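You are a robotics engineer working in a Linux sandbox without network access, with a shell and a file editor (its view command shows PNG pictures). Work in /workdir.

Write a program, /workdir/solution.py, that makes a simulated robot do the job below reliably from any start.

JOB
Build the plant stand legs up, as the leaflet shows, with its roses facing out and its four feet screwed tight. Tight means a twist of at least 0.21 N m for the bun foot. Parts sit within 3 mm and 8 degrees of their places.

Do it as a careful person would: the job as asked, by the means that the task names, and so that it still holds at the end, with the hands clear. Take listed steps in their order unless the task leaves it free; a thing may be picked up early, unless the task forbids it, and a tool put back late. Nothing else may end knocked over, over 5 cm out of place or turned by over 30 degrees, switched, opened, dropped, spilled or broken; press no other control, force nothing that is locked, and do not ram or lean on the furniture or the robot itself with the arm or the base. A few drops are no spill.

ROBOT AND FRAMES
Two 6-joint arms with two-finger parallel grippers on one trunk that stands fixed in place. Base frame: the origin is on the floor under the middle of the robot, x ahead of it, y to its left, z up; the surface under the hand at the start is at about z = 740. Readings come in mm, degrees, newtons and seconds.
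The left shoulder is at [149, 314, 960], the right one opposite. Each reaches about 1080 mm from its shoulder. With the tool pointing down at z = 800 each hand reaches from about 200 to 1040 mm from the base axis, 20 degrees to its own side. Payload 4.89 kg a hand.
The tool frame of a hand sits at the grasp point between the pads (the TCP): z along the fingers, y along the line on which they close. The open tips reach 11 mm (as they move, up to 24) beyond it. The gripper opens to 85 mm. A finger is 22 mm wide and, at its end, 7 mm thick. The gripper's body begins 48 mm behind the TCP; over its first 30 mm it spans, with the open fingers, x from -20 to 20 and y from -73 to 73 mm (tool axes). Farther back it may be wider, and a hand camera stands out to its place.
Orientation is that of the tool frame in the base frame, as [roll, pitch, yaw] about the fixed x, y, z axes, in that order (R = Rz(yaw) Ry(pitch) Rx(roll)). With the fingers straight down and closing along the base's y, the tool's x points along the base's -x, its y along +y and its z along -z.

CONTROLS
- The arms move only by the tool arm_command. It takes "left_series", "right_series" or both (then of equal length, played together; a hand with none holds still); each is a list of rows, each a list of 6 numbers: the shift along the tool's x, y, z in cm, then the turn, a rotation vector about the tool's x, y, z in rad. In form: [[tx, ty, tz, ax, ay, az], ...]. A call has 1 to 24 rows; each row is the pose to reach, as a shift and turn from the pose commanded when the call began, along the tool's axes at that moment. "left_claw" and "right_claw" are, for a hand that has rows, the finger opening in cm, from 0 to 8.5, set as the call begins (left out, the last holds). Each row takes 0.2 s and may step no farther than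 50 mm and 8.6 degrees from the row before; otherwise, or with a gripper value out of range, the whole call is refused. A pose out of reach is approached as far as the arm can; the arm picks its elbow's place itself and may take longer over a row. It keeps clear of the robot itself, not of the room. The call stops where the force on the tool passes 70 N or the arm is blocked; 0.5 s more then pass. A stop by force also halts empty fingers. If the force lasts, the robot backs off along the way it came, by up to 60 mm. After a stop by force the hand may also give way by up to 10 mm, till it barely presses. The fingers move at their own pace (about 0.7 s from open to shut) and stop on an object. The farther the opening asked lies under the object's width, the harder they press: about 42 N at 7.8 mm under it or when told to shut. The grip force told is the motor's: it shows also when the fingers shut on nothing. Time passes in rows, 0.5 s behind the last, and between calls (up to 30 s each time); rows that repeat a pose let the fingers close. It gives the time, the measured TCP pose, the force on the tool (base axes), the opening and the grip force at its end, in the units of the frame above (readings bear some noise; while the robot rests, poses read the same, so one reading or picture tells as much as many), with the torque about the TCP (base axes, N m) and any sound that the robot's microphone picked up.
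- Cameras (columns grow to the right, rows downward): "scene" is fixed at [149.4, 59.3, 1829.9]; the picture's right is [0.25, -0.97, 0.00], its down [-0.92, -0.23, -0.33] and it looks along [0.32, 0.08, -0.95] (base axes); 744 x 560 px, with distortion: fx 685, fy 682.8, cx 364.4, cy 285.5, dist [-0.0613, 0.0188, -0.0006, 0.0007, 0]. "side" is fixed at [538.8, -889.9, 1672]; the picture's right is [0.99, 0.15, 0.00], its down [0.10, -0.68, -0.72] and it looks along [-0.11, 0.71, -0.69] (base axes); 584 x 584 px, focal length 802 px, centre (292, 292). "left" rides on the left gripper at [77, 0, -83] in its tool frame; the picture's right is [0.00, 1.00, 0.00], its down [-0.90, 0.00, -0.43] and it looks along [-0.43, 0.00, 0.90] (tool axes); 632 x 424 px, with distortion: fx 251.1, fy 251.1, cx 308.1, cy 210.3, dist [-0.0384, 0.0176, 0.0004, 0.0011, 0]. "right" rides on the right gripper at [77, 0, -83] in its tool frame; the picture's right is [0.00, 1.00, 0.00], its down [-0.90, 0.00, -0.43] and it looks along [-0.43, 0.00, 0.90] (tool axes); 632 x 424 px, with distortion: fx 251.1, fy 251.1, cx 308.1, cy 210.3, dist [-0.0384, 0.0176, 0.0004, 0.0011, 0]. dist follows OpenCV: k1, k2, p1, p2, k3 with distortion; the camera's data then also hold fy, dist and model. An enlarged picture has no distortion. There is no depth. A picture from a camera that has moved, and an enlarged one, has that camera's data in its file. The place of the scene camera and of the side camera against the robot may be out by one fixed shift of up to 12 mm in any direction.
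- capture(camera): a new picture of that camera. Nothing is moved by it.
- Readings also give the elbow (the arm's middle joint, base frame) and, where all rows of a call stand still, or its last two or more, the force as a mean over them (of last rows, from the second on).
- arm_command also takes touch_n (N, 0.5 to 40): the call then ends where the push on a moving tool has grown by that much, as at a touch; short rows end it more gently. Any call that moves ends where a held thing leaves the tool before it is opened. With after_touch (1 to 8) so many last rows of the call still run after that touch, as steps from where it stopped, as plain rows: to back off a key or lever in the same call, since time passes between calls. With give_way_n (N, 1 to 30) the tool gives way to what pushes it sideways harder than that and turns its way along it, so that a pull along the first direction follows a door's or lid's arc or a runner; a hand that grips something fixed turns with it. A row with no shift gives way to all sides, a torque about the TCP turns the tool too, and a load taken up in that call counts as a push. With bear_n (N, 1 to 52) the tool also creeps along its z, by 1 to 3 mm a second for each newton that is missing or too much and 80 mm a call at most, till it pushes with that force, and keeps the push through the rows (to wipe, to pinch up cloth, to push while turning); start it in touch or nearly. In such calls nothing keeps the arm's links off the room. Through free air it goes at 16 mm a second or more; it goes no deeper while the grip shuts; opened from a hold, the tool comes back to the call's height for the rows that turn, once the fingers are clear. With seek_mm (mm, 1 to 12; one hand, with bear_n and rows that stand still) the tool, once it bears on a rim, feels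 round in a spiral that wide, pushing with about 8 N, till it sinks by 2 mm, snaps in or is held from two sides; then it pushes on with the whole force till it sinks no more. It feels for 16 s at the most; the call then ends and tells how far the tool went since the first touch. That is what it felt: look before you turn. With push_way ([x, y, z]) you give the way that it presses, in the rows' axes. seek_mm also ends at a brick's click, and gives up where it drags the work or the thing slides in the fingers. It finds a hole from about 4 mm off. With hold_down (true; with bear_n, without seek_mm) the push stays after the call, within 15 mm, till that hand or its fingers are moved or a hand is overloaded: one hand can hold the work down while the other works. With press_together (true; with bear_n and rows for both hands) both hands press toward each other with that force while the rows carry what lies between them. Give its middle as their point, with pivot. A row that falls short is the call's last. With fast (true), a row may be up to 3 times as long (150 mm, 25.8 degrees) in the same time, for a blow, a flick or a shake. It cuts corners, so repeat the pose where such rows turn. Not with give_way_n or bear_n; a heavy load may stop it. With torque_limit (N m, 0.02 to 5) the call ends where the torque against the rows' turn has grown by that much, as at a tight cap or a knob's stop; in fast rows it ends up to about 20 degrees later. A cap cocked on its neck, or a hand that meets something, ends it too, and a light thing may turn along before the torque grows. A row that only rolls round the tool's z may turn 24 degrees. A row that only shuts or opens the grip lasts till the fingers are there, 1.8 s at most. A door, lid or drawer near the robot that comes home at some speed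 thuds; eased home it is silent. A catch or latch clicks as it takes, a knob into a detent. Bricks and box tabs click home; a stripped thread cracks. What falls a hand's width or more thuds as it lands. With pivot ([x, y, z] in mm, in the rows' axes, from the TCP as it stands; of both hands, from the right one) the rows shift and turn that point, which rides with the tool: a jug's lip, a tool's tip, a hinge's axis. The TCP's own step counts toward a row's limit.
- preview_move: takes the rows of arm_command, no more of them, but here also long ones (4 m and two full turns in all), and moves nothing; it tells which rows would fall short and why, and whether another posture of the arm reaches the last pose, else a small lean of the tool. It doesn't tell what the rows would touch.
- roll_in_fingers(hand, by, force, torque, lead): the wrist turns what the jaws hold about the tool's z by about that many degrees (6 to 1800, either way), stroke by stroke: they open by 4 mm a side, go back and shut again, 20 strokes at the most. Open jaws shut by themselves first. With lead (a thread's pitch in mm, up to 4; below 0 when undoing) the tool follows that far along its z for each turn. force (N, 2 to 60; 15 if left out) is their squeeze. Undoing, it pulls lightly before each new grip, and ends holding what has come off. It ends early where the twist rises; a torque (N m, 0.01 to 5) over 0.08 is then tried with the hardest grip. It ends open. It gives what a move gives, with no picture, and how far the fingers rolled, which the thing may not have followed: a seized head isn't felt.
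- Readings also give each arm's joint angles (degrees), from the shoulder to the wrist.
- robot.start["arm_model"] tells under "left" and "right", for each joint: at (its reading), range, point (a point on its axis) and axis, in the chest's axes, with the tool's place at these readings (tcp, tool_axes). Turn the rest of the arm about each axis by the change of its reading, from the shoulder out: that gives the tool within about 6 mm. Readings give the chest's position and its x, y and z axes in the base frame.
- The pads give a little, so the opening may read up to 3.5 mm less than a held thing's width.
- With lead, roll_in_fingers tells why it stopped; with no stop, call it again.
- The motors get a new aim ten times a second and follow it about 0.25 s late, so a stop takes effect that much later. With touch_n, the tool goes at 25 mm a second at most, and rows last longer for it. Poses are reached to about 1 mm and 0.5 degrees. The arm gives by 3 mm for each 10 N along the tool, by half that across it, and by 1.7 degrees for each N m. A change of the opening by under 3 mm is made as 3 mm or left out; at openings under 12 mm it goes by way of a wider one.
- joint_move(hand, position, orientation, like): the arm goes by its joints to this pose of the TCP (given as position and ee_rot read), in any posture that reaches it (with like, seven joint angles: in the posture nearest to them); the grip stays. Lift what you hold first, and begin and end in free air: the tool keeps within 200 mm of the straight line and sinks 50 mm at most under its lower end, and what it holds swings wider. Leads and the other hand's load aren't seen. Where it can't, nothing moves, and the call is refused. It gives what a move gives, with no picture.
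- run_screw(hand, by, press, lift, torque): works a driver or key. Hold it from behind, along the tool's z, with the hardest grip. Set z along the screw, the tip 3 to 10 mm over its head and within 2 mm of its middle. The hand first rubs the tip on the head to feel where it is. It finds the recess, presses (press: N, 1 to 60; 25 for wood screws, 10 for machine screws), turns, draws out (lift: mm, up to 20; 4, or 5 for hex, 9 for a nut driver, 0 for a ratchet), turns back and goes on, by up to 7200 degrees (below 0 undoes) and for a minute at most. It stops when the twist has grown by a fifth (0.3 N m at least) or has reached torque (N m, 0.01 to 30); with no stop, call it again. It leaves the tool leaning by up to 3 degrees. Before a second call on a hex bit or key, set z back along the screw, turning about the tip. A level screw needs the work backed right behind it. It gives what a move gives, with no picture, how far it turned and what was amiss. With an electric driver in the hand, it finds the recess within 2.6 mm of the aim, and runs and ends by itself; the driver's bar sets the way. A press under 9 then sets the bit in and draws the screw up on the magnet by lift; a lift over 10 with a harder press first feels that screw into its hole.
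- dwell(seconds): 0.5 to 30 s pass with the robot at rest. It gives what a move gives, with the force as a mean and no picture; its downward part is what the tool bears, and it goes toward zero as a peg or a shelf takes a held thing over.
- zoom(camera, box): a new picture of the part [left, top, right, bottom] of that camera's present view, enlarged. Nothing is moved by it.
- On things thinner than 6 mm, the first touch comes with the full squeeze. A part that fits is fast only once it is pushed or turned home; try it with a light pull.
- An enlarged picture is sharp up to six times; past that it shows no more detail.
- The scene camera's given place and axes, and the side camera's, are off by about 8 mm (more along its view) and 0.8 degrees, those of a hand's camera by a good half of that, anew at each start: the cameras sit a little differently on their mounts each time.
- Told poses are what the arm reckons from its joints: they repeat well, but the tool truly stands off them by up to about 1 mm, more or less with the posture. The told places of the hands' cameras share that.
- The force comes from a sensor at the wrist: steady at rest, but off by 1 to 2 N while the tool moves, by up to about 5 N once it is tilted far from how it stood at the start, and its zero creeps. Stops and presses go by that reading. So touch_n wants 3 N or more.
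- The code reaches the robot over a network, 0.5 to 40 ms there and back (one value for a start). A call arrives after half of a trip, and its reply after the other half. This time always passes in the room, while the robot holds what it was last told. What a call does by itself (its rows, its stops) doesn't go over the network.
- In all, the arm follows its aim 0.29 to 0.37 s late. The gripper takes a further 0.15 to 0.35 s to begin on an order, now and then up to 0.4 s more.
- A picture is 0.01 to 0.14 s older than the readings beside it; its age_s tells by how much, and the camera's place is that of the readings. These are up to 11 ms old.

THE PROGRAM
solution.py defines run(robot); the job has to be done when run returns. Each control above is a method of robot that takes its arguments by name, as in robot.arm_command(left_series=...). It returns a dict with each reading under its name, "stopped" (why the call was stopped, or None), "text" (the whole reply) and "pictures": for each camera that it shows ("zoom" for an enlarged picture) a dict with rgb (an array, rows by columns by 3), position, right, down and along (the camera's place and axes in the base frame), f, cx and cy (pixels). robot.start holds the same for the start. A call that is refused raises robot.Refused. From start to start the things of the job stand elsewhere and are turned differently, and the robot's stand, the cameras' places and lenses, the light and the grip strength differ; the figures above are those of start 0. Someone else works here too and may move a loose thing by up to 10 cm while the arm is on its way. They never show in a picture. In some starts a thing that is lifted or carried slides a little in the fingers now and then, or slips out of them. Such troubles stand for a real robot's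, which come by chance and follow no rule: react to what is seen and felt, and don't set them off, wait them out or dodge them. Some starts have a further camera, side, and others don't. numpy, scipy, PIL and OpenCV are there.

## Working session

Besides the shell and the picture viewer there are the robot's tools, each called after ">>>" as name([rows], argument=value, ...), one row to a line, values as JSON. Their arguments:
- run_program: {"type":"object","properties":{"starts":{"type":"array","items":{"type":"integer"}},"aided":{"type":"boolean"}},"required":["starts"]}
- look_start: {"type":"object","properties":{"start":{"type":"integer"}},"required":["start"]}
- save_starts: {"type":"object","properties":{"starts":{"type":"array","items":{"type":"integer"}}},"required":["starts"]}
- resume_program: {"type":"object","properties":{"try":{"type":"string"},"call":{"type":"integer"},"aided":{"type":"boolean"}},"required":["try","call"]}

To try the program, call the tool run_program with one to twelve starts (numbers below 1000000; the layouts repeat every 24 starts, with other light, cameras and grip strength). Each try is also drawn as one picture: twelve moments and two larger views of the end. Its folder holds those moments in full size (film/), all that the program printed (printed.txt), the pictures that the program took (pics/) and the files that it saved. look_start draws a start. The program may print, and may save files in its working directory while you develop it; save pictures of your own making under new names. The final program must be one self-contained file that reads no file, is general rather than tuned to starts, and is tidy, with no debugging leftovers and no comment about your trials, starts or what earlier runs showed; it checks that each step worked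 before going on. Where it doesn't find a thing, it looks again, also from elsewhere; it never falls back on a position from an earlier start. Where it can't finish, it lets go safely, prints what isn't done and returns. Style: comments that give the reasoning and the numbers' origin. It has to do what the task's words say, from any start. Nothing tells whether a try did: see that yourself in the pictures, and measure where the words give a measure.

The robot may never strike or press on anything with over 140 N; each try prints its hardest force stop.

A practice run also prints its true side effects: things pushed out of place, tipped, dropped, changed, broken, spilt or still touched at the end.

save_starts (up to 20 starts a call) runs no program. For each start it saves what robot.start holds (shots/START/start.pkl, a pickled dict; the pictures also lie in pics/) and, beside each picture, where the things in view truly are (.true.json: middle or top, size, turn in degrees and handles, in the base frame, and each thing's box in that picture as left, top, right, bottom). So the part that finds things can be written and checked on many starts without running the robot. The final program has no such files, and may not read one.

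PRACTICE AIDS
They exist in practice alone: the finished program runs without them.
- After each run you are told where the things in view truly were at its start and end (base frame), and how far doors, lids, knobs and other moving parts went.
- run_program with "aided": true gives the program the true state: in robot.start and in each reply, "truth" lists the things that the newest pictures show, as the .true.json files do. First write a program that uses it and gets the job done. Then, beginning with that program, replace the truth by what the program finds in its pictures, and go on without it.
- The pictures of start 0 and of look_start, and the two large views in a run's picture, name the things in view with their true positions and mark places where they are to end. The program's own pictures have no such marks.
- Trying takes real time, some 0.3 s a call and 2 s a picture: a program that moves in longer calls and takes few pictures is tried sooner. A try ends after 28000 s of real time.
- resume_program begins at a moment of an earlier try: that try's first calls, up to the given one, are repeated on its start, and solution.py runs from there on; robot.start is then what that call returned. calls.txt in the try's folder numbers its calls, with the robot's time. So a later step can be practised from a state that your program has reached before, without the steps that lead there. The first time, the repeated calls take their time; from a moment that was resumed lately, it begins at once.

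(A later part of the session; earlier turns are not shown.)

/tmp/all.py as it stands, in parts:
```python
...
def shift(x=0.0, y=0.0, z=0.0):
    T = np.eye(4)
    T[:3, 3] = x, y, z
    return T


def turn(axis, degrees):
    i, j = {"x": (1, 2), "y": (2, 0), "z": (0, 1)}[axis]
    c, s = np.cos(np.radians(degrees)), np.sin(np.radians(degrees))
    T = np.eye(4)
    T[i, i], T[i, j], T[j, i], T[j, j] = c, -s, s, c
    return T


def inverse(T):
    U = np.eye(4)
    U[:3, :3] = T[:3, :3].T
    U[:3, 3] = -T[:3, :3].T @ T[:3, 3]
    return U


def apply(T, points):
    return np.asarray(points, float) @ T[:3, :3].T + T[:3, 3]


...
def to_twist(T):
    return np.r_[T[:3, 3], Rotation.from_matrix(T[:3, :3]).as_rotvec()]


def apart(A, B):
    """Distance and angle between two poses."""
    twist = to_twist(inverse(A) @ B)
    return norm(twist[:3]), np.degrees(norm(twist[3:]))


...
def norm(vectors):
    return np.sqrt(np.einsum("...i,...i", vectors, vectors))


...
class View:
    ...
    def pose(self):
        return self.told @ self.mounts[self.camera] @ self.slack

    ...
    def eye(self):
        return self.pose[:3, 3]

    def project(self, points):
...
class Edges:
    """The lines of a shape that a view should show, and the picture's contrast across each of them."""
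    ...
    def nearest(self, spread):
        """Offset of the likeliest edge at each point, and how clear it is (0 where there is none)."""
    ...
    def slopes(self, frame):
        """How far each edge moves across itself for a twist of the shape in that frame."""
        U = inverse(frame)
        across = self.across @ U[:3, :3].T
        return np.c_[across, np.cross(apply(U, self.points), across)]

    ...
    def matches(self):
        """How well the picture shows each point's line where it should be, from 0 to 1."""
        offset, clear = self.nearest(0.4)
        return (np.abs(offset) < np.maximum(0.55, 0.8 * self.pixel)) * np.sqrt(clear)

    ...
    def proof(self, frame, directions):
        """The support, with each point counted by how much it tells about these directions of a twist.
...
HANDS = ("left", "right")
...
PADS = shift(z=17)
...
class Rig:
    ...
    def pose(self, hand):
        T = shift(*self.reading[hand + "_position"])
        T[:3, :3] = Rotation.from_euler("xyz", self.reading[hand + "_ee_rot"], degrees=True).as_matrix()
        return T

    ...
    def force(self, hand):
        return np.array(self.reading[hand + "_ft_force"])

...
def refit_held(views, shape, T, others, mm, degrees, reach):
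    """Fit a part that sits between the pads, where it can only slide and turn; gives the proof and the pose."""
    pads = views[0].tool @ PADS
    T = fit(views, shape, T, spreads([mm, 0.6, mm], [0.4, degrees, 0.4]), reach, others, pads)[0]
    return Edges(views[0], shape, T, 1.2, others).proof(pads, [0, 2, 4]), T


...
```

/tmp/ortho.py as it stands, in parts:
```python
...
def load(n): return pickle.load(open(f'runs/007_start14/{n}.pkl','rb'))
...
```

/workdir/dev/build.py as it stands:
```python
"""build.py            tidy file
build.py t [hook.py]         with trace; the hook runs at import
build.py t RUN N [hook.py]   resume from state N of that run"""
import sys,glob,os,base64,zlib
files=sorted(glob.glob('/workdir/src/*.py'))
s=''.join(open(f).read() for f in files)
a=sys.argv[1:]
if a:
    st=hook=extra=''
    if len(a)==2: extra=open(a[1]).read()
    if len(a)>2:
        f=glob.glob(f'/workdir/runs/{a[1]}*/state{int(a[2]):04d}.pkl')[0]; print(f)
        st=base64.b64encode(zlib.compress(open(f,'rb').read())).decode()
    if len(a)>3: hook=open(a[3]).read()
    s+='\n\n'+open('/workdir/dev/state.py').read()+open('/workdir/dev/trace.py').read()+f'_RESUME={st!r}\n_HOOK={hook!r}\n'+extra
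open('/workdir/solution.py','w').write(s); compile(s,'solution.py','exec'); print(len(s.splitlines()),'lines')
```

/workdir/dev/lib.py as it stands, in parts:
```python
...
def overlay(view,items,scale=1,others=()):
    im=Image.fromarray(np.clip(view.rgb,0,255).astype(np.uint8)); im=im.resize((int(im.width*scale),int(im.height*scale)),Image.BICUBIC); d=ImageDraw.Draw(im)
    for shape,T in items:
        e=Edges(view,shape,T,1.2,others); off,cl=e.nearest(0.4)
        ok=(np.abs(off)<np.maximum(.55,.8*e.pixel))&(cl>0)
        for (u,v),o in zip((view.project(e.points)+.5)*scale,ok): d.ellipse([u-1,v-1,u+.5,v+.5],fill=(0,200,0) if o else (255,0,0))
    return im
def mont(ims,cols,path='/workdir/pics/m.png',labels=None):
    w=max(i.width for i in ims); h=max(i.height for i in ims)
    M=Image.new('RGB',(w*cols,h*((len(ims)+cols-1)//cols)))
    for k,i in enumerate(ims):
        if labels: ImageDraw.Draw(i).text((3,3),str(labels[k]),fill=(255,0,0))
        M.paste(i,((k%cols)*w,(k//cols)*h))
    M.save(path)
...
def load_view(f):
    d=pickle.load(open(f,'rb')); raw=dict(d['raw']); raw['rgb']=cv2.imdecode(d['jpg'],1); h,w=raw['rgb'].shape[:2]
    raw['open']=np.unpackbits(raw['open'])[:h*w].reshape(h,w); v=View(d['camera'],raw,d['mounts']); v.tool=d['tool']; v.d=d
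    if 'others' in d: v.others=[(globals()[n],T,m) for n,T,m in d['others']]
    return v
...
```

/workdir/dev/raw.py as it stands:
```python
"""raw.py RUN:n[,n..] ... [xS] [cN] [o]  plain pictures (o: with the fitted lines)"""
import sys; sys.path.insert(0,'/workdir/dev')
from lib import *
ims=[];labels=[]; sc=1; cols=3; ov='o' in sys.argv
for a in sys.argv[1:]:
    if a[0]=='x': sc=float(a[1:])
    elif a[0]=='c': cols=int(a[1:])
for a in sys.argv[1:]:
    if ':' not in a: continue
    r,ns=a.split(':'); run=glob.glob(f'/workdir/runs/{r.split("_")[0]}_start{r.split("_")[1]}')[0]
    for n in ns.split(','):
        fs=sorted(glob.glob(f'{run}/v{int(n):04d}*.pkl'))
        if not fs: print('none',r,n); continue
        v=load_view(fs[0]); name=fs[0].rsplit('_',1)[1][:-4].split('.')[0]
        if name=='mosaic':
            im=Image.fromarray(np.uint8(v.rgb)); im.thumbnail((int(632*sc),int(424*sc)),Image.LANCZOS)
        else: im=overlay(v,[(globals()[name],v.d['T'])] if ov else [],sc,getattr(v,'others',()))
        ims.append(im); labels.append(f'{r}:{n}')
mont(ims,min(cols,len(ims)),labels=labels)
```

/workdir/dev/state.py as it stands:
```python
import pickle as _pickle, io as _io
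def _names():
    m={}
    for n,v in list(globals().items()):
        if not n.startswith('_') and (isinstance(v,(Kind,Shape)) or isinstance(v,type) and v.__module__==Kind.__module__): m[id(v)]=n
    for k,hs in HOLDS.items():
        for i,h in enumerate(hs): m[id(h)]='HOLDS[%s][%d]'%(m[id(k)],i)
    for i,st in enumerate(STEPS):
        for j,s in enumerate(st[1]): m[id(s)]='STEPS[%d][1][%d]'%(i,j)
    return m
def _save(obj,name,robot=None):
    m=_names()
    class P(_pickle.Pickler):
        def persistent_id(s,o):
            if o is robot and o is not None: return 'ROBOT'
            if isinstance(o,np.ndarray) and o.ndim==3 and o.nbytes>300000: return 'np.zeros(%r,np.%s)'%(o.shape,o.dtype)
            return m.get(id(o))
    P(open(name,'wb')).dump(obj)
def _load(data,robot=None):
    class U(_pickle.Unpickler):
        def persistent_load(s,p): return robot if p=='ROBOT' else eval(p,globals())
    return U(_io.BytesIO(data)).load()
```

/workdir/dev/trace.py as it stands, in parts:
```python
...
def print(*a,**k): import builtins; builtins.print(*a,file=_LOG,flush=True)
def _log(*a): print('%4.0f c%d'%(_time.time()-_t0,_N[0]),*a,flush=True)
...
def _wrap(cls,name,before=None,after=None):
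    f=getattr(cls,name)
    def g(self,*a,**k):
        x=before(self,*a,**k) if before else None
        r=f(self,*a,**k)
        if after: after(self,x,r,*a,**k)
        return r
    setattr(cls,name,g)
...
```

```bash
cd /workdir; cat > /tmp/hc.py <<'EOF'
exec(open('/workdir/dev/lib.py').read())
I=pickle.load(open('/tmp/hb.pkl','rb')); part=int(sys.argv[1])
I=[e for e in I if not e['whole']]
rng=np.random.default_rng(0)
keep=[e for e in I if norm(e['off'])>3.5 or e['run'][-2:] in('32','45','26') and e['run'][:3]=='030' or rng.random()<0.35]
print(len(I),len(keep)); out=[]
def feats(v,shape,T,pads):
    e=Edges(v,shape,T,1.2,v.others)
    if not len(e.points): return None
    off,clear=e.nearest(0.4)
    return dict(T=T,uv=np.float32(v.project(e.points)),m=np.float32(e.matches()),off=np.float32(off),clear=np.float32(clear),pixel=np.float32(e.pixel),slopes=np.float32(e.slopes(pads)[:,[0,2,4]]),proof=e.proof(pads,[0,2,4]))
t0=time.time()
for e in keep[part::2]:
    v=load_view(e['f']); shape=globals()[e['name']]; T=v.tool@e['taken']; pads=v.tool@PADS
    C=[feats(v,shape,refit_held([v],shape,T,v.others,1.0,1.0,2.5)[1],pads)]
    for drop in range(-12,25,4):
        for tip in range(-14,15,7):
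            U=shift(z=-drop)@pads@turn('y',tip)@inverse(pads)@T
            U=refit_held([v],shape,U,v.others,2.0,4.0,3.5)[1]
            if not any(c and max(apart(inverse(c['T'])@pads,inverse(U)@pads))<0.4 for c in C): C.append(feats(v,shape,U,pads))
    out.append(dict(e,C=[c for c in C if c],T=T,pads=pads))
pickle.dump(out,open(f'/tmp/hc{part}.pkl','wb')); print(time.time()-t0)
EOF
export OMP_NUM_THREADS=1; python3 /tmp/hc.py 0 & python3 /tmp/hc.py 1; wait
```

```text
532 233
133.4691138267517
532 233
135.94438982009888
```

```bash
cd /workdir; cat > /tmp/hd.py <<'EOF'
exec(open('/workdir/dev/lib.py').read())
D=pickle.load(open('/tmp/hc0.pkl','rb'))+pickle.load(open('/tmp/hc1.pkl','rb'))
D=[e for e in D if norm(e['off'])<25]
def errs(e,c):
    shape=globals()[e['name']]; d=(e['t']['centre']-apply(c['T'],shape.middle))@e['pads'][:3,:3]
    tilt=np.degrees(np.arccos(np.clip(c['T'][2,2],-1,1))); a=abs(min(tilt,180-tilt)-min(e['tilt'],180-e['tilt'])) if e['tilt0']<30 or e['tilt0']>150 else abs(tilt-e['tilt'])
    return np.hypot(d[0],d[2]),a
for e in D:
    for c in e['C']:
        c['err']=errs(e,c); c['ok']=c['err'][0]<3.3 and c['err'][1]<2.6
        d=norm(c['uv'][:,None]-c['uv'][None]); np.fill_diagonal(d,99); c['len']=np.minimum(d.min(1),40)
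        c['rel']=to_twist(inverse(e['pads'])@c['T']@inverse(e['T'])@e['pads'])
def run(rule,label):
    res={}; bad=[]
    rng=np.random.default_rng(1)
    for e in D:
        for mode in ('still','slid'):
            if mode=='still': prior=np.zeros(6); C=[c for c in e['C']]; first=e['C'][0]
            else:
                drop=rng.uniform(3,11); tip=rng.normal()*drop*0.4; down=-e['pads'][2,:3]
                prior=np.r_[-drop*down,0,np.radians(tip),0]; C=e['C'][1:]+e['C'][:1]; first=None
            def away(c):
                d=c['rel']-prior; down=-e['pads'][2,:3]; along=d[:3]@down
                return along,norm(d[:3]-along*down),np.degrees(abs(d[4]))
            best=max(C,key=lambda c:rule(e,c,*away(c),c is first))
            r=res.setdefault((e['name'],mode),[0,0,0]); r[0]+=1; r[1]+=not best['ok']; r[2]+=not any(c['ok'] for c in C)
            if not best['ok'] and mode=='still': bad.append((e['run'][:3]+'_'+e['run'][-2:],e['n'],e['name'],np.round(best['err'],1).tolist()))
    print(label,' '.join('%s%s %d/%d(%d)'%(k[0][:2],k[1][:2],v[1],v[0],v[2]) for k,v in sorted(res.items(),key=lambda kv:kv[0][::-1])))
    return bad
def old(e,c,along,side,tip,first):
    if first: return c['proof']+(9 if c['proof']>0.9 else 0)
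    return c['proof']-0.04-0.004*min(np.hypot(along,side)+tip,25)
def lev(c):
    s=c['slopes']; return np.sum(s@np.linalg.inv(s.T@s+0.05*np.eye(3))*s,1)
if __name__=='__main__':
    print(run(old,'old'))
    for c0 in (0.0,0.3,0.5):
      for k in (0.005,0.01,0.02):
        def new(e,c,along,side,tip,first):
            ev=np.sum((c['m']-c0)*c['len'])/max(np.sum(x['m']*x['len']) for x in e['C'])
            return ev+0.03*first-k*(min(tip,12)+side+max(-along,0)+0.2*max(along,0))
        b=run(new,'abs %.1f %.3f'%(c0,k))
EOF
python3 /tmp/hd.py
```

```text
old APsl 10/60(0) BLsl 10/94(0) FOsl 1/14(0) LEsl 2/41(0) RAsl 5/21(0) APst 0/60(0) BLst 6/94(0) FOst 1/14(0) LEst 1/41(0) RAst 3/21(0)
[('023_30', 675, 'FOOT', [3.4, 5.0]), ('023_42', 45, 'BLOCK', [2.5, 9.1]), ('023_43', 70, 'BLOCK', [4.4, 2.5]), ('030_32', 46, 'BLOCK', [3.2, 4.1]), ('030_35', 539, 'RAIL', [5.7, 2.7]), ('030_45', 102, 'BLOCK', [3.2, 5.8]), ('030_45', 565, 'RAIL', [3.8, 1.1]), ('023_42', 50, 'BLOCK', [2.4, 7.1]), ('023_45', 158, 'BLOCK', [3.8, 3.9]), ('030_39', 470, 'LEG', [11.3, 10.2]), ('030_45', 603, 'RAIL', [5.4, 3.4])]
abs 0.0 0.005 APsl 9/60(0) BLsl 6/94(0) FOsl 1/14(0) LEsl 3/41(0) RAsl 1/21(0) APst 1/60(0) BLst 3/94(0) FOst 1/14(0) LEst 3/41(0) RAst 1/21(0)
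abs 0.0 0.010 APsl 7/60(0) BLsl 7/94(0) FOsl 1/14(0) LEsl 2/41(0) RAsl 0/21(0) APst 0/60(0) BLst 6/94(0) FOst 1/14(0) LEst 2/41(0) RAst 0/21(0)
abs 0.0 0.020 APsl 5/60(0) BLsl 6/94(0) FOsl 1/14(0) LEsl 2/41(0) RAsl 1/21(0) APst 0/60(0) BLst 5/94(0) FOst 1/14(0) LEst 2/41(0) RAst 0/21(0)
abs 0.3 0.005 APsl 4/60(0) BLsl 5/94(0) FOsl 1/14(0) LEsl 3/41(0) RAsl 1/21(0) APst 0/60(0) BLst 1/94(0) FOst 1/14(0) LEst 3/41(0) RAst 0/21(0)
abs 0.3 0.010 APsl 3/60(0) BLsl 4/94(0) FOsl 1/14(0) LEsl 2/41(0) RAsl 0/21(0) APst 0/60(0) BLst 3/94(0) FOst 1/14(0) LEst 2/41(0) RAst 0/21(0)
abs 0.3 0.020 APsl 3/60(0) BLsl 4/94(0) FOsl 1/14(0) LEsl 2/41(0) RAsl 1/21(0) APst 0/60(0) BLst 5/94(0) FOst 1/14(0) LEst 2/41(0) RAst 0/21(0)
abs 0.5 0.005 APsl 2/60(0) BLsl 5/94(0) FOsl 1/14(0) LEsl 3/41(0) RAsl 1/21(0) APst 0/60(0) BLst 2/94(0) FOst 1/14(0) LEst 2/41(0) RAst 0/21(0)
abs 0.5 0.010 APsl 2/60(0) BLsl 4/94(0) FOsl 1/14(0) LEsl 2/41(0) RAsl 2/21(0) APst 0/60(0) BLst 2/94(0) FOst 1/14(0) LEst 2/41(0) RAst 0/21(0)
abs 0.5 0.020 APsl 4/60(0) BLsl 4/94(0) FOsl 1/14(0) LEsl 2/41(0) RAsl 1/21(0) APst 0/60(0) BLst 2/94(0) FOst 1/14(0) LEst 1/41(0) RAst 0/21(0)
```

```bash
cd /workdir; cat > /tmp/he.py <<'EOF'
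__name__='x'; exec(open('/tmp/hd.py').read())
def ev(e,c,c0=0.45): return np.sum((c['m']-c0)*c['len'])/max(np.sum(x['m']*x['len']) for x in e['C'])
def new(e,c,along,side,tip,first): return ev(e,c)+0.03*first-0.01*(min(tip,12)+side+max(-along,0)+0.2*max(along,0))
b=run(new,'new'); print(b); ims=[]; lab=[]
for e in D:
    if any(x[0]==e['run'][:3]+'_'+e['run'][-2:] and x[1]==e['n'] for x in b):
        v=load_view(e['f']); shape=globals()[e['name']]
        for C in (e['C'],[c for c in e['C'] if c['ok']]):
            c=max(C,key=lambda c:ev(e,c)); ims.append(overlay(v,[(shape,c['T'])],0.75,v.others)); lab.append('%s %d ev %.2f err %s'%(e['run'],e['n'],ev(e,c),np.round(c['err'],1)))
mont(ims,4,labels=lab)
EOF
python3 /tmp/he.py
```

```text
new APsl 2/60(0) BLsl 4/94(0) FOsl 1/14(0) LEsl 2/41(0) RAsl 2/21(0) APst 0/60(0) BLst 2/94(0) FOst 1/14(0) LEst 2/41(0) RAst 0/21(0)
[('023_30', 675, 'FOOT', [3.4, 5.0]), ('023_42', 45, 'BLOCK', [3.4, 11.9]), ('030_45', 540, 'LEG', [3.2, 2.6]), ('023_42', 50, 'BLOCK', [3.8, 8.9]), ('030_45', 538, 'LEG', [3.2, 3.2])]
```

View /workdir/pics/m.png

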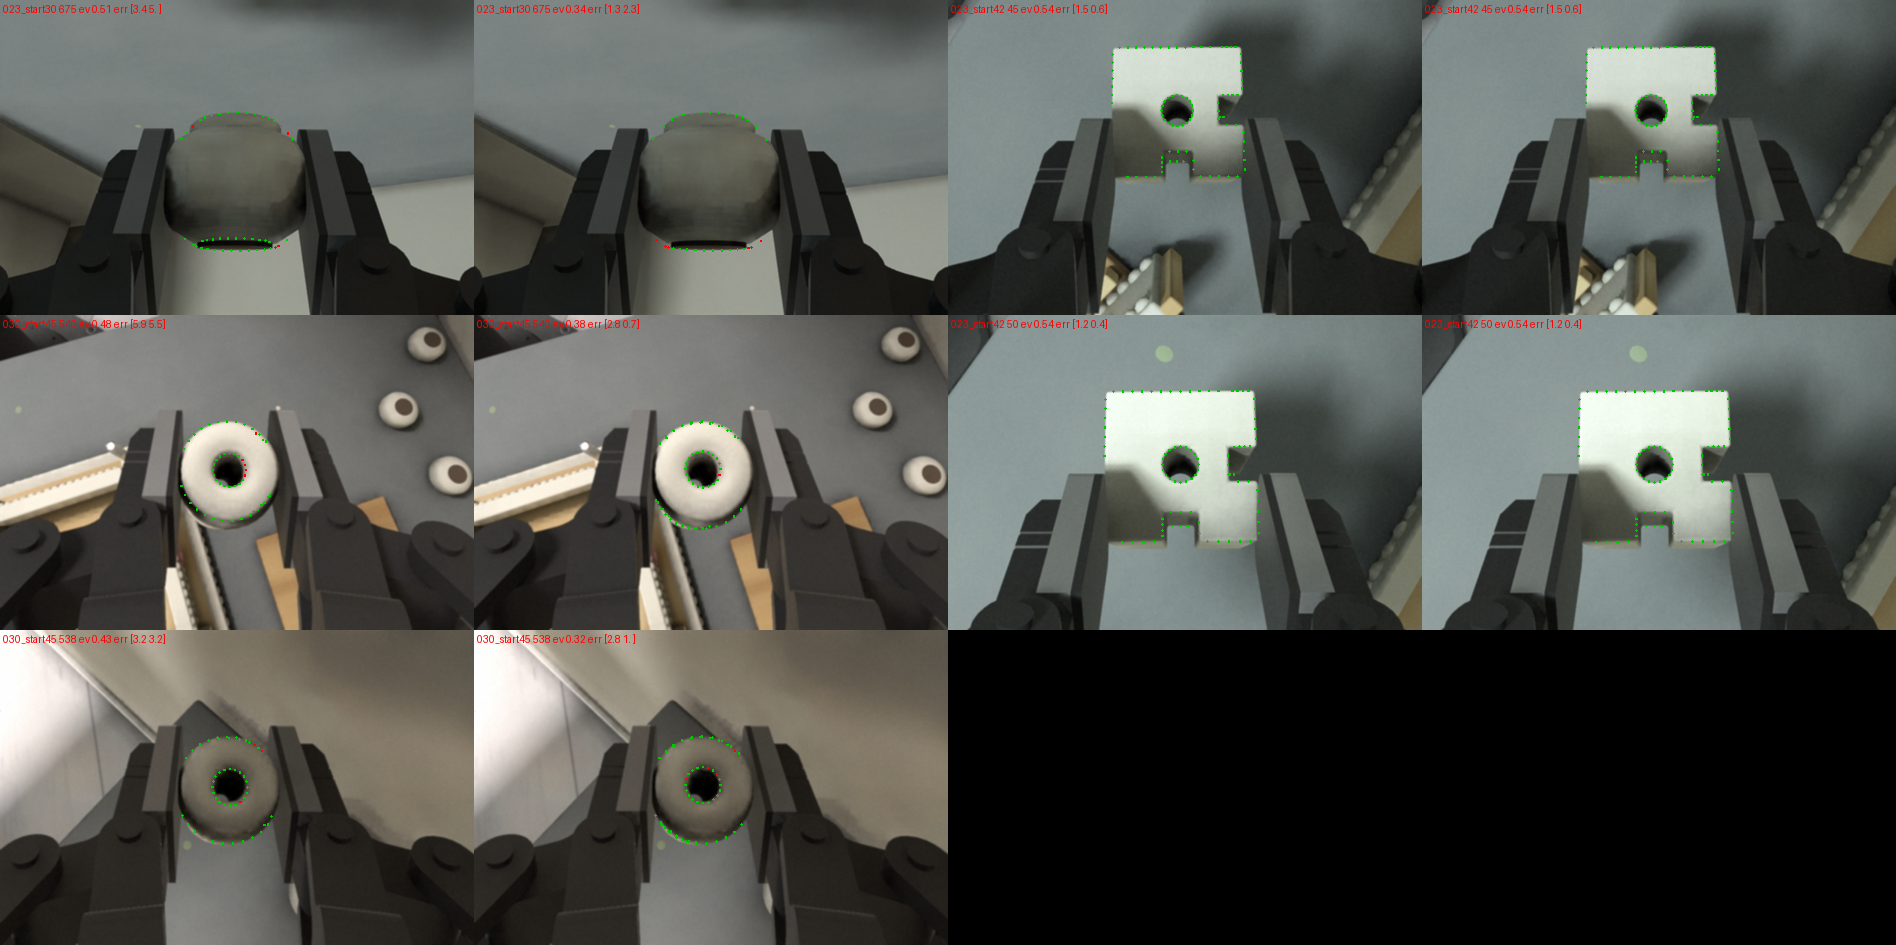

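```bash
cd /workdir; cat > /tmp/he.py <<'EOF'
__name__='x'; exec(open('/tmp/hd.py').read())
for e in D:
    e['norm']=np.sum(e['C'][0]['len'])
def ev(e,c,c0=0.45): return np.sum((c['m']-c0)*c['len'])/e['norm']
for c0 in (0.35,0.5):
  for kt,cap,f in ((0.04,0.2,0.03),(0.04,0.12,0.03),(0.025,0.15,0.05),(0.06,0.25,0.02)):
    def new(e,c,along,side,tip,first): return ev(e,c,c0)+f*first-min(kt*tip/(1+0.4*max(along,0))+0.02*(side+max(-along,0))+0.002*max(along,0),cap)
    b=run(new,'%s %s %s %s'%(c0,kt,cap,f)); print('   ',b)
import collections
for k in ('BLOCK','APRON','LEG','RAIL','FOOT'):
    s=[max(np.sum(c['m']*c['len'])/np.sum(c['len']) for c in e['C'] if c['ok']) for e in D if e['name']==k]
    w=[max([np.sum(c['m']*c['len'])/np.sum(c['len']) for c in e['C'] if c['err'][0]>7 or c['err'][1]>8]+[0]) for e in D if e['name']==k]
    print(k,'right',np.percentile(s,[0,5,25,50]),'wrong',np.percentile(w,[50,75,95,100]))
EOF
python3 /tmp/he.py
```

```text
0.35 0.04 0.2 0.03 APsl 0/60(0) BLsl 4/94(0) FOsl 1/14(0) LEsl 2/41(0) RAsl 0/21(0) APst 0/60(0) BLst 3/94(0) FOst 1/14(0) LEst 2/41(0) RAst 0/21(0)
    [('023_30', 675, 'FOOT', [3.4, 5.0]), ('023_42', 45, 'BLOCK', [3.4, 11.9]), ('030_45', 540, 'LEG', [2.6, 3.3]), ('023_24', 234, 'BLOCK', [2.4, 3.7]), ('023_42', 50, 'BLOCK', [3.2, 10.9]), ('030_45', 538, 'LEG', [3.2, 3.2])]
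0.35 0.04 0.12 0.03 APsl 0/60(0) BLsl 3/94(0) FOsl 1/14(0) LEsl 2/41(0) RAsl 0/21(0) APst 0/60(0) BLst 1/94(0) FOst 1/14(0) LEst 2/41(0) RAst 0/21(0)
    [('023_30', 675, 'FOOT', [3.4, 5.0]), ('030_45', 540, 'LEG', [2.6, 3.3]), ('023_24', 234, 'BLOCK', [2.4, 3.7]), ('030_45', 538, 'LEG', [3.2, 3.2])]
0.35 0.025 0.15 0.05 APsl 0/60(0) BLsl 2/94(0) FOsl 1/14(0) LEsl 2/41(0) RAsl 0/21(0) APst 0/60(0) BLst 2/94(0) FOst 1/14(0) LEst 2/41(0) RAst 0/21(0)
    [('023_30', 675, 'FOOT', [3.4, 5.0]), ('023_42', 45, 'BLOCK', [2.1, 9.0]), ('030_45', 540, 'LEG', [2.6, 3.3]), ('023_24', 234, 'BLOCK', [2.4, 3.7]), ('030_45', 538, 'LEG', [3.2, 3.2])]
0.35 0.06 0.25 0.02 APsl 0/60(0) BLsl 3/94(0) FOsl 1/14(0) LEsl 3/41(0) RAsl 0/21(0) APst 0/60(0) BLst 2/94(0) FOst 1/14(0) LEst 1/41(0) RAst 0/21(0)
    [('023_30', 675, 'FOOT', [3.4, 5.0]), ('023_42', 45, 'BLOCK', [3.4, 11.9]), ('030_45', 540, 'LEG', [2.6, 3.3]), ('023_42', 50, 'BLOCK', [3.8, 8.9])]
0.5 0.04 0.2 0.03 APsl 0/60(0) BLsl 4/94(0) FOsl 1/14(0) LEsl 2/41(0) RAsl 1/21(0) APst 0/60(0) BLst 2/94(0) FOst 1/14(0) LEst 0/41(0) RAst 0/21(0)
    [('023_30', 675, 'FOOT', [3.4, 5.0]), ('023_42', 45, 'BLOCK', [3.4, 11.9]), ('023_42', 50, 'BLOCK', [3.2, 10.9])]
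0.5 0.04 0.12 0.03 APsl 0/60(0) BLsl 3/94(0) FOsl 1/14(0) LEsl 2/41(0) RAsl 1/21(0) APst 0/60(0) BLst 1/94(0) FOst 1/14(0) LEst 2/41(0) RAst 0/21(0)
    [('023_30', 675, 'FOOT', [3.4, 5.0]), ('023_42', 45, 'BLOCK', [3.4, 11.9]), ('030_45', 540, 'LEG', [5.9, 5.5]), ('030_45', 538, 'LEG', [3.2, 3.2])]
0.5 0.025 0.15 0.05 APsl 0/60(0) BLsl 2/94(0) FOsl 1/14(0) LEsl 2/41(0) RAsl 1/21(0) APst 0/60(0) BLst 1/94(0) FOst 1/14(0) LEst 1/41(0) RAst 0/21(0)
    [('023_30', 675, 'FOOT', [3.4, 5.0]), ('023_42', 45, 'BLOCK', [3.4, 11.9]), ('030_45', 538, 'LEG', [3.2, 3.2])]
0.5 0.06 0.25 0.02 APsl 0/60(0) BLsl 3/94(0) FOsl 1/14(0) LEsl 3/41(0) RAsl 1/21(0) APst 0/60(0) BLst 2/94(0) FOst 1/14(0) LEst 0/41(0) RAst 0/21(0)
    [('023_30', 675, 'FOOT', [3.4, 5.0]), ('023_42', 45, 'BLOCK', [3.4, 11.9]), ('023_42', 50, 'BLOCK', [3.8, 8.9])]
BLOCK right [0.68 0.78 0.86 0.94] wrong [0.69 0.79 0.84 0.99]
APRON right [0.61 0.66 0.78 0.83] wrong [0.75 0.81 0.87 0.91]
LEG right [0.63 0.68 0.78 0.8 ] wrong [0.61 0.7  0.79 0.94]
RAIL right [0.62 0.8  0.84 0.86] wrong [0.72 0.75 0.81 0.81]
FOOT right [0.84 0.84 0.9  0.95] wrong [0.64 0.68 0.71 0.75]
```

```bash
cd /workdir; sed -n '/c188 PICK/,/c313/p' runs/030_start24/log.txt | grep -v "fit \(STAND\|TIPS\)" | cut -c6-150 | grep -v "^the" | head -50; python3 dev/raw.py 030_24:196,198,253,256,303,312 o
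```

```text
c188 PICK apron [250. 156. 761.] left lean 0 z 13 cost 3.5
c190    fit APRON 0.86 [ 0.1  0.3  0.2 -0.1 -0.1  0.2]
c196    held 0.95 [-0.  0. -0.  0.]
c196    sight True  slip 0.0 0.0 | true-taken [-0.9 -0.5  1.1] true-est [-0.9 -0.5  1.1] tilt true 0 est 0.1 taken 0.1
c196    aim [-25.  58.   0.] open 12.0
c198    held 0.98 [-0.  0.  0. -0.]
c198    fit APRON 0.93 [ 0.8  1.  -0.3 -0.2 -0.2  0. ]
c200    fit APRON 0.92 [ 0.  -0.2  0.1 -0.2  0.1 -0. ]
c200    sight True C slip 1.3 0.4 | true-taken [-0.2 -0.4  1.8] true-est [ 0.7 -1.3  1.7] tilt true 0 est 0.6 taken 0.2
c202    fit BLOCK 0.93 [ 0.9 -0.2  0.   0.  -0.   0.2]
c203    fit BLOCK 1.00 [ 0.2  0.2  0.  -0.  -0.   0. ]
c219    mouth True -7.1 [0.2 0.3 0.2] [-0.9  3.7 -0.7]
c235 TROUBLE the apron sticks above its seat
pron sticks above its seat
c236 set down at [ 702. -130.  742.]
c238    held 0.96 [-0.1  0.1  0.4 -0.3]
c238    sight True  slip 1.5 0.5 | true-taken [-0.7 -0.2  0.9] true-est [ 0.3 -1.1  0.5] tilt true 0 est 0.9 taken 0.5
c245    fit APRON 0.97 [-0.4 -0.9 -0.5 -0.  -0.  -0.2]
c245 PICK apron [ 703. -128.  761.] left lean 0 z 13 cost 1.7
c247    fit APRON 0.93 [-0.6 -1.  -0.2 -0.   0.  -0.2]
c253    held 0.93 [ 0. -0.  0. -0.]
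c253    sight True  slip 0.0 0.0 | true-taken [-0.6 -0.9  1.1] true-est [-0.6 -0.9  1.1] tilt true 0 est 0.1 taken 0.1
c253    aim [-25.  58.   0.] open 12.0
c256    held 0.72 [  2.9  -0.5  -4.7 -20.1]
c256    fit APRON 0.75 [ 0.1  0.2  0.   0.3 -0.1 -1. ]
c258    fit APRON 0.62 [-0.4  0.2 -0.2 -0.1 -0.3  0.1]
c258    sight True C slip 5.5 20.6 | true-taken [18.5 -0.3 38. ] true-est [13.8  0.1 50.1] tilt true 64 est 20.4 taken 0.1
c258 TROUBLE the apron has slid in the fingers
pron has slid in the fingers
c259 set down at [ 702. -130.  742.]
c259 NOTE arc of 11
c260 TROUBLE the left arm stopped on its way: fell short
eft arm stopped on its way: fell short
c261 TROUBLE the left arm stopped on its way: fell short
eft arm stopped on its way: fell short
c274 survey missing {} clutter 5 top[80] lea[70] boa[66] rac[46] blo[] apr[69, 74, 77] leg[83, 84, 83, 77] rai[75, 86] foo[89, 86, 90, 86]
c274 set down at [ 702. -130.  742.]
c274 NOTE arc of 11
c276 TROUBLE the left arm stopped on its way: fell short
eft arm stopped on its way: fell short
c287 survey missing {} clutter 6 top[80] lea[70] boa[66] rac[46] blo[] apr[69, 74, 77] leg[83, 84, 83, 77] rai[75, 86] foo[89, 86, 90, 86]
c287 set down at [ 702. -130.  742.]
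c287 NOTE arc of 11
c289 TROUBLE the left arm stopped on its way: fell short
eft arm stopped on its way: fell short
c290 TROUBLE the left arm stopped on its way: fell short
eft arm stopped on its way: fell short
c300 survey missing {} clutter 5 top[80] lea[70] boa[66] rac[46] blo[] apr[69, 74, 77] leg[83, 84, 83, 77] rai[75, 86] foo[89, 86, 90, 86]
c300 set down at [ 702. -130.  742.]
c300 NOTE arc of 11
```

View /workdir/pics/m.png

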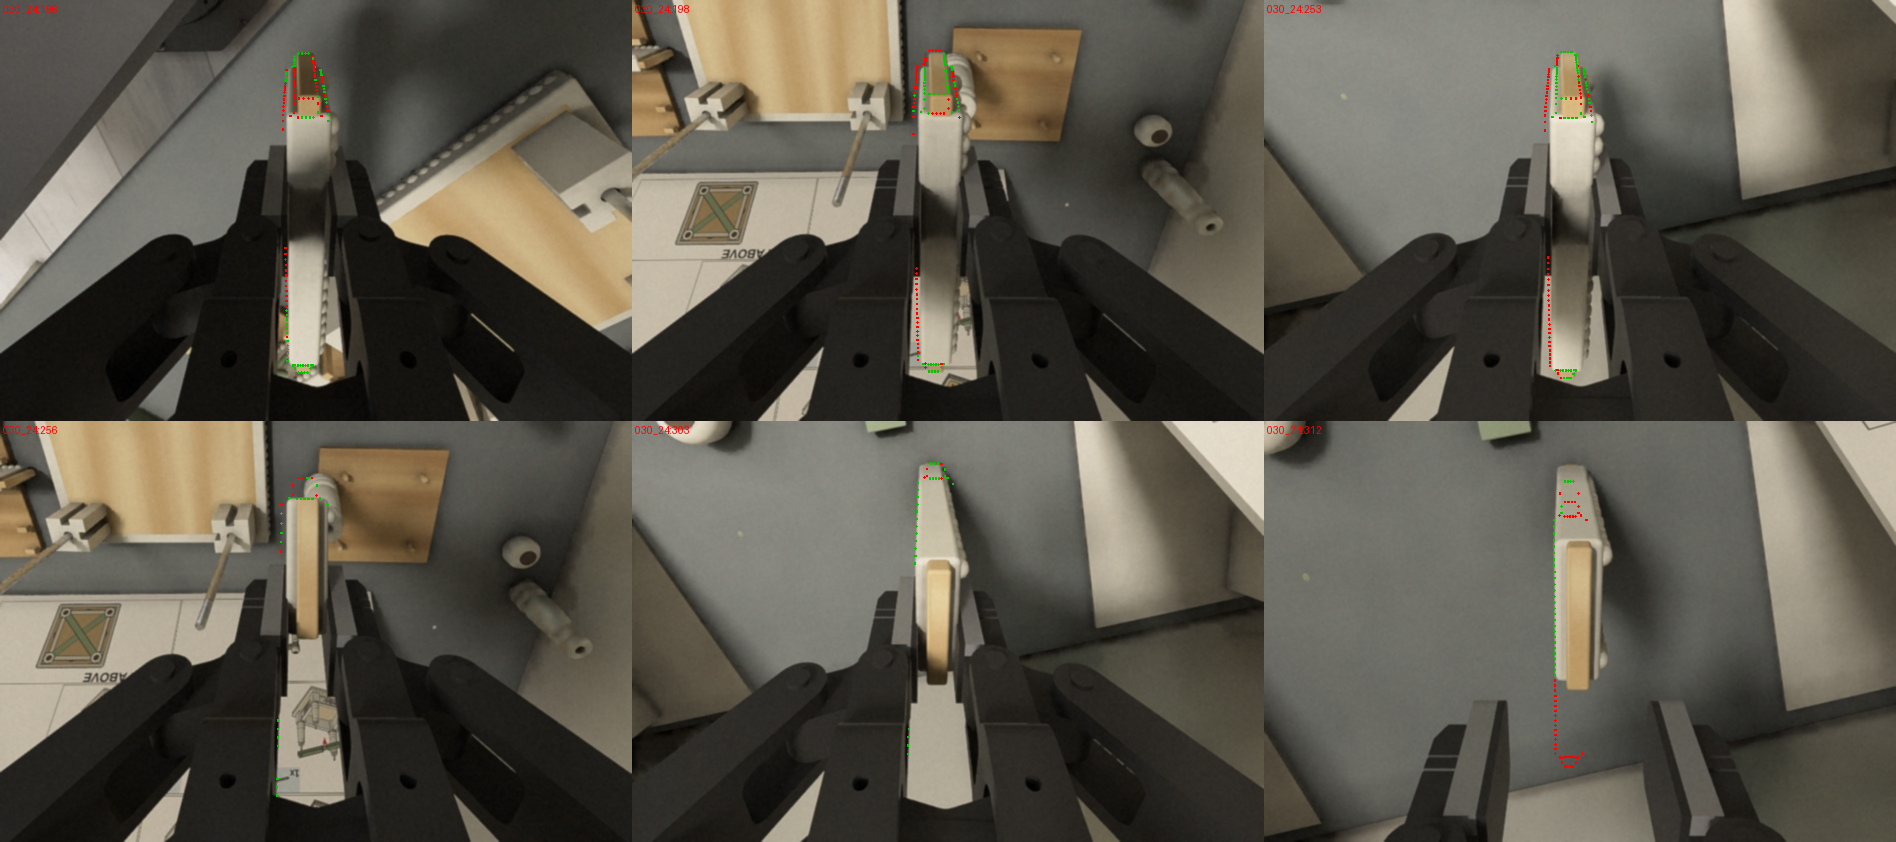

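```bash
cd /workdir; ls runs/030_start24 | grep -v "^v0\|^state\|^ask" | head; sed -n '219,236p;259,262p' runs/030_start24/calls.txt | cut -c1-260; sed -n 1,3p runs/030_start24/calls.txt | cut -c1-200
```

```text
calls.txt
film
film.png
log.txt
pics
printed.txt
solution.py
219 393.5 s dwell
220 395.4 s arm_command
221 396.2 s arm_command
222 397.3 s arm_command
223 398.1 s arm_command
224 399.2 s arm_command
225 400.1 s arm_command
226 401.1 s arm_command
227 401.9 s arm_command
228 403.1 s arm_command
229 403.9 s arm_command
230 405.0 s arm_command
231 405.8 s arm_command
232 406.8 s arm_command
233 407.6 s arm_command
234 408.9 s arm_command
235 409.8 s arm_command
236 413.6 s arm_command
259 448.9 s arm_command
260 454.7 s arm_command
261 460.6 s arm_command
262 463.8 s arm_command
1 7.5 s arm_command
2 10.3 s arm_command
3 10.3 s capture
```

```bash
cd /workdir; ls runs/030_start24/state0[12]*.pkl | tr '\n' ' ' | sed 's|runs/030_start24/||g'; cat > /tmp/h_verbose.py <<'EOF'
def _vb(s,x,r,control,**k):
    h=[h for h in HANDS if h+'_series' in k or k.get('hand')==h] or ['left']
    _log('  call',control,len(k.get(h[0]+'_series',())),s.pose(h[0])[:3,3],s.force(h[0]),100*np.array(r[h[0]+'_torque'])@s.pose(h[0])[:3,:3],r['stopped'] and r['stopped'][:60],[l[:300] for l in r['text'].split('\n') if ':' not in l[:22] or 'short' in l])
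_wrap(Rig,'call',after=_vb)
try: getattr(b,then[0])(*then[1:])
except Trouble: pass
EOF
python3 dev/build.py t 030_start24 196 /tmp/h_verbose.py
```

```text
state0106.pkl state0123.pkl state0133.pkl state0155.pkl state0167.pkl state0188.pkl state0196.pkl state0235.pkl state0245.pkl state0253.pkl state0258.pkl state0260.pkl state0261.pkl state0276.pkl state0289.pkl state0290.pkl /workdir/runs/030_start24/state0196.pkl
2804 lines
```

>>> resume_program(try="030_start24", call=196, aided=true)

```text
start 24: the program ran to its end; ended at 411 s after 39 calls; force stops 0; side effects: stand apron is still touched; picture: runs/031_start24/film.png
truly, at the start (base frame, mm): stand top middle [419.0, 171.0, 828.0], turned 179.0 degrees; corner block middle [246.0, 26.0, 760.0], turned 122.0 degrees; rose apron middle [249.0, 155.0, 760.0], turned 134.0 degrees; turned leg middle [266.0, 370.0, 787.0], turned -106.0 degrees; corner block middle [322.0, 337.0, 760.0], turned 6.0 degrees; rose apron middle [375.0, -10.0, 766.0], turned -90.0 degrees; turned leg middle [465.0, 321.0, 796.0], turned 174.0 degrees; corner block middle [468.0, 532.0, 760.0], turned -56.0 degrees; rose apron middle [445.0, -10.0, 766.0], turned -90.0 degrees; turned leg middle [380.0, 487.0, 787.0], turned -72.0 degrees; corner block middle [265.0, 511.0, 760.0], turned -80.0 degrees; rose apron middle [511.0, -271.0, 760.0], turned 161.0 degrees; turned leg middle [592.0, 550.0, 787.0], turned -171.0 degrees; cross rail middle [504.0, -123.0, 746.0], turned 173.0 degrees; cross rail middle [398.0, -185.0, 746.0], turned -6.0 degrees; bun foot middle [314.0, 427.0, 753.0], turned -82.0 degrees
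truly, at the end (base frame, mm): stand top middle [420.0, 171.0, 828.0], turned 179.0 degrees; corner block middle [491.0, 98.0, 776.0], turned 87.0 degrees; rose apron middle [422.0, 244.0, 789.0], turned 179.0 degrees; turned leg middle [266.0, 370.0, 787.0], turned -106.0 degrees; corner block middle [347.0, 100.0, 776.0], turned 1.0 degrees; rose apron middle [375.0, -10.0, 766.0], turned -90.0 degrees; turned leg middle [465.0, 321.0, 796.0], turned 174.0 degrees; corner block middle [349.0, 244.0, 776.0], turned -91.0 degrees; rose apron middle [445.0, -10.0, 766.0], turned -90.0 degrees; turned leg middle [380.0, 487.0, 787.0], turned -72.0 degrees; corner block middle [493.0, 241.0, 776.0], turned 180.0 degrees; rose apron middle [511.0, -271.0, 760.0], turned 161.0 degrees; turned leg middle [592.0, 550.0, 787.0], turned -171.0 degrees; cross rail middle [504.0, -123.0, 746.0], turned 173.0 degrees; cross rail middle [398.0, -185.0, 746.0], turned -6.0 degrees; bun foot middle [314.0, 427.0, 753.0], turned -82.0 degrees
```

```bash
cd /workdir; grep -v "fit " runs/031_start24/log.txt | cut -c6-170 | tail -32
```

```text
c207   call arm_command 1 [398.6 241.9 847.3] [ 0.3 -0.1 -0.4] [0.1 5.  0. ] None ["left joints allow a turn about the tool's z of: [180.0, -160.0]"]
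c208   call arm_command 2 [399.2 242.4 840.2] [-0.1  0.1 -0.1] [ 1.  1. -3.] None ["left joints allow a turn about the tool's z of: [180.0, -160.0]"]
c209   call arm_command 1 [399.1 242.7 847.8] [ 0.1  0.3 -0.1] [6.  2.9 0. ] None ["left joints allow a turn about the tool's z of: [180.0, -160.0]"]
c210   call arm_command 2 [399.1 242.5 841.7] [-0.5  0.4  0.1] [ 6.9 -7.1 -2. ] None ["left joints allow a turn about the tool's z of: [180.0, -160.0]"]
c211   call arm_command 1 [398.9 242.6 847.2] [-0.5  0.2  0.2] [ 3.9 -5.1 -0. ] None ["left joints allow a turn about the tool's z of: [180.0, -160.0]"]
c212   call arm_command 2 [399.4 242.5 840.4] [-1.   0.7  0. ] [  9.8 -13.1  -3.1] None ["left joints allow a turn about the tool's z of: [180.0, -160.0]"]
c213   call dwell 0 [399.3 242.5 840.4] [-0.9  0.7  0.4] [  9.8 -12.2  -2.1] None []
c214   call dwell 0 [399.3 242.5 840.4] [-0.9  0.8  0.4] [ 10.8 -12.2  -1. ] None []
c215   call dwell 0 [399.3 242.5 840.4] [-0.8  0.8  0.2] [ 11.8 -11.2  -2. ] None []
c216   call arm_command 9 [399.1 242.5 827.9] [-0.6  0.7  0. ] [10.9 -7.2 -2. ] None ["left joints allow a turn about the tool's z of: [180.0, -160.0]"]
c217   call dwell 0 [399.1 242.5 828. ] [-0.4  0.7  0. ] [10.9 -4.2 -2. ] None []
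c218   call dwell 0 [399.1 242.5 828. ] [-0.4  0.6  0.2] [ 8.9 -4.2 -2. ] None []
c219   call dwell 0 [399.1 242.5 828. ] [-0.4  0.5  0.3] [ 6.9 -4.1 -2. ] None []
c219    mouth True -7.8 [-0.4  0.5  0.3] [-1.9  7.7 -0.3]
c220   call arm_command 6 [398.8 242.7 806. ] [-3.4 -0.8  2.5] [ -8.3 -23.8  -7.1] stopped in row 6 (left hand): the force on the tool changed  ["left joints allow a
c221   call arm_command 1 [400.1 242.8 808.9] [-0.6  0.4 -0.7] [ 7.  -1.1  0. ] None ["left joints allow a turn about the tool's z of: [180.0, -160.0]"]
c222   call arm_command 2 [399.9 242.7 806.4] [-0.5  0.6  0.3] [ 7.  -2.1  0. ] stopped in row 2 (left hand): the force on the tool changed  ["left joints allow a tu
c223   call arm_command 1 [399.2 243.3 809.6] [-0.1 -0.4 -0.4] [-5.  -0.9  0. ] None ["left joints allow a turn about the tool's z of: [180.0, -160.0]"]
c224   call arm_command 2 [399.2 243.2 806.2] [-0.3  0.3  0.5] [ 5.   2.9 -1. ] stopped in row 2 (left hand): the force on the tool changed  ["left joints allow a tu
c225   call arm_command 1 [399.7 242.6 809.2] [ 0.1  1.  -0.5] [15.   1.8 -0. ] None ["left joints allow a turn about the tool's z of: [180.0, -160.0]"]
c226   call arm_command 2 [399.3 242.5 806.2] [-1.   0.8  1.5] [11.   0.8  0.1] stopped in row 2 (left hand): the force on the tool changed  ["left joints allow a tu
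c227   call arm_command 1 [399.3 243.6 809.2] [-0.2 -0.2 -0.3] [-2. -2.  0.] None ["left joints allow a turn about the tool's z of: [180.0, -160.0]"]
c228   call arm_command 2 [399.2 243.7 806.3] [0.2 1.1 1.3] [16.2  9.7 -1. ] stopped in row 2 (left hand): the force on the tool changed  ["left joints allow a turn 
c229   call arm_command 1 [399.9 242.9 809.2] [ 0.1  0.6 -0.9] [10.   1.8  0. ] None ["left joints allow a turn about the tool's z of: [180.0, -160.0]"]
c230   call arm_command 2 [398.5 242.4 805.8] [-1.3  0.8  1.9] [13.  -3.2 -2.9] stopped in row 2 (left hand): the force on the tool changed  ["left joints allow a tu
c231   call arm_command 1 [400.1 243.4 808.4] [-0.5  0.3 -0.3] [ 4.9 -6.1  1. ] None ["left joints allow a turn about the tool's z of: [180.0, -160.0]"]
c232   call arm_command 2 [399.2 243.3 806. ] [0.4 0.  1.5] [ 2.3 15.  -0.9] stopped in row 2 (left hand): the force on the tool changed  ["left joints allow a turn 
c233   call arm_command 1 [399.2 243.1 809.2] [-0.1  0.4 -0.3] [8.  0.9 0. ] None ["left joints allow a turn about the tool's z of: [180.0, -160.0]"]
c234   call arm_command 2 [398.4 242.9 805.5] [-0.8  0.3  1.6] [4.  1.9 0. ] stopped in row 2 (left hand): the force on the tool changed  ["left joints allow a turn 
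c235   call arm_command 1 [400.1 242.8 808.8] [-0.3  0.1 -0.5] [ 1.9 -4.  -0. ] None ["left joints allow a turn about the tool's z of: [180.0, -160.0]"]
c235 TROUBLE the apron sticks above its seat
c235 end cpu 2
```

```bash
cd /workdir; sed -i "s/if ':' not in l\[:22\] or 'short' in l\]/if (':' not in l[:22] or 'short' in l) and 'joints allow' not in l],s.joints(h[0]) if 'jj' in globals() else ''/" /tmp/h_verbose.py; (echo "jj=1"; cat /tmp/h_verbose.py) > /tmp/h2.py; python3 dev/build.py t 030_start24 258 /tmp/h2.py
```

```text
/workdir/runs/030_start24/state0258.pkl
2804 lines
```

>>> resume_program(try="030_start24", call=258, aided=true)

```text
start 24: the program ran to its end; ended at 464 s after 10 calls; force stops 0; side effects: none; picture: runs/032_start24/film.png
truly, at the start (base frame, mm): stand top middle [419.0, 171.0, 828.0], turned 179.0 degrees; corner block middle [246.0, 26.0, 760.0], turned 122.0 degrees; rose apron middle [249.0, 155.0, 760.0], turned 134.0 degrees; turned leg middle [266.0, 370.0, 787.0], turned -106.0 degrees; corner block middle [322.0, 337.0, 760.0], turned 6.0 degrees; rose apron middle [375.0, -10.0, 766.0], turned -90.0 degrees; turned leg middle [465.0, 321.0, 796.0], turned 174.0 degrees; corner block middle [468.0, 532.0, 760.0], turned -56.0 degrees; rose apron middle [445.0, -10.0, 766.0], turned -90.0 degrees; turned leg middle [380.0, 487.0, 787.0], turned -72.0 degrees; corner block middle [265.0, 511.0, 760.0], turned -80.0 degrees; rose apron middle [511.0, -271.0, 760.0], turned 161.0 degrees; turned leg middle [592.0, 550.0, 787.0], turned -171.0 degrees; cross rail middle [504.0, -123.0, 746.0], turned 173.0 degrees; cross rail middle [398.0, -185.0, 746.0], turned -6.0 degrees; bun foot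 middle [314.0, 427.0, 753.0], turned -82.0 degrees
truly, at the end (base frame, mm): stand top middle [420.0, 171.0, 828.0], turned 179.0 degrees; corner block middle [491.0, 98.0, 776.0], turned 87.0 degrees; rose apron middle [704.0, -130.0, 760.0], turned 164.0 degrees; turned leg middle [266.0, 370.0, 787.0], turned -106.0 degrees; corner block middle [348.0, 100.0, 776.0], turned 1.0 degrees; rose apron middle [375.0, -10.0, 766.0], turned -90.0 degrees; turned leg middle [465.0, 321.0, 796.0], turned 174.0 degrees; corner block middle [349.0, 243.0, 776.0], turned -92.0 degrees; rose apron middle [445.0, -10.0, 766.0], turned -90.0 degrees; turned leg middle [380.0, 487.0, 787.0], turned -72.0 degrees; corner block middle [494.0, 241.0, 776.0], turned -180.0 degrees; rose apron middle [511.0, -271.0, 760.0], turned 161.0 degrees; turned leg middle [592.0, 550.0, 787.0], turned -171.0 degrees; cross rail middle [504.0, -123.0, 746.0], turned 173.0 degrees; cross rail middle [398.0, -185.0, 746.0], turned -6.0 degrees; bun foot middle [314.0, 427.0, 753.0], turned -82.0 degrees
```

```bash
cd /workdir; grep -v "fit " runs/032_start24/log.txt | cut -c6-250 | tail -32; sed -n '254,261p' runs/030_start24/calls.txt; sed -n '/c253 /,/c261 /p' runs/030_start24/log.txt | grep -n "STOP\|NOTE\|SOUND"
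```

```text
c0 TROUBLE the apron has slid in the fingers
c259   call arm_command 1 [427.8 303.  999.5] [-0.9  0.2 -0.6] [  4.8 -12.1  -0. ] None [] [ -2.4 -14.6 123.9 109.2  90.3  -3.5]
c259 set down at [ 702. -130.  742.]
c259 NOTE arc of 11
c260   call arm_command 20 [ 674.4 -124.1  844.7] [-0.4 -0.3 -0.1] [-3.1 -3.3 -2. ] None [] [ 32.2  52.9  56.4 109.5  90.1  15.7]
c261    held 0.77 [ 1.3 -0.5 -4.6 17.7]
c261    sight True  slip 10.3 3.7 | true-taken [ 0.  -0.6  1.1] true-est [-3.1  0.5 11.9] tilt true 0 est 3.0 taken 0.2
c261 NOTE arc of 2
c262   call arm_command 1 [ 682.1 -125.5  844.7] [-0.5  0.6  0.4] [ 8.6 -9.8 -0. ] None [] [ 32.   54.   54.3 108.4  90.1  15.5]
c263   call arm_command 14 [ 682.5 -125.6  777.7] [-0.1  0.5  4.1] [ 5.4  7.8 -2. ] None [] [ 32.   58.1  56.8 115.   90.1  15.5]
c264   call arm_command 12 [ 682.4 -125.6  777.7] [0.2 0.3 0.7] [ 8.4  3.8 -2. ] stopped in row 3 (left hand): the force on the tool changed  ["stopped in row 3 (left hand): the force on the tool changed by as much as was asked; the commanded po
c265   call arm_command 1 [ 682.5 -125.6  777.7] [-0.2  0.3 -0.2] [ 5.2 -3.6 -2. ] None [] [ 32.   58.1  56.8 115.   90.1  15.5]
c266   call arm_command 1 [ 682.5 -125.6  777.7] [-0.2  0.5 -0.2] [ 7.4 -3.2 -3. ] None [] [ 32.   58.1  56.8 115.   90.1  15.5]
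c267   call arm_command 4 [ 682.2 -125.6  837. ] [0.2 0.  0.2] [2.5 1.3 1. ] None [] [ 32.   54.4  54.7 109.3  90.1  15.5]
c268 end cpu 3
254 446.0 s arm_command
255 447.2 s arm_command
256 447.2 s zoom
257 448.1 s zoom
258 448.1 s zoom
259 448.9 s arm_command
260 454.7 s arm_command
261 460.6 s arm_command
11: 420 c259 NOTE arc of 11
```

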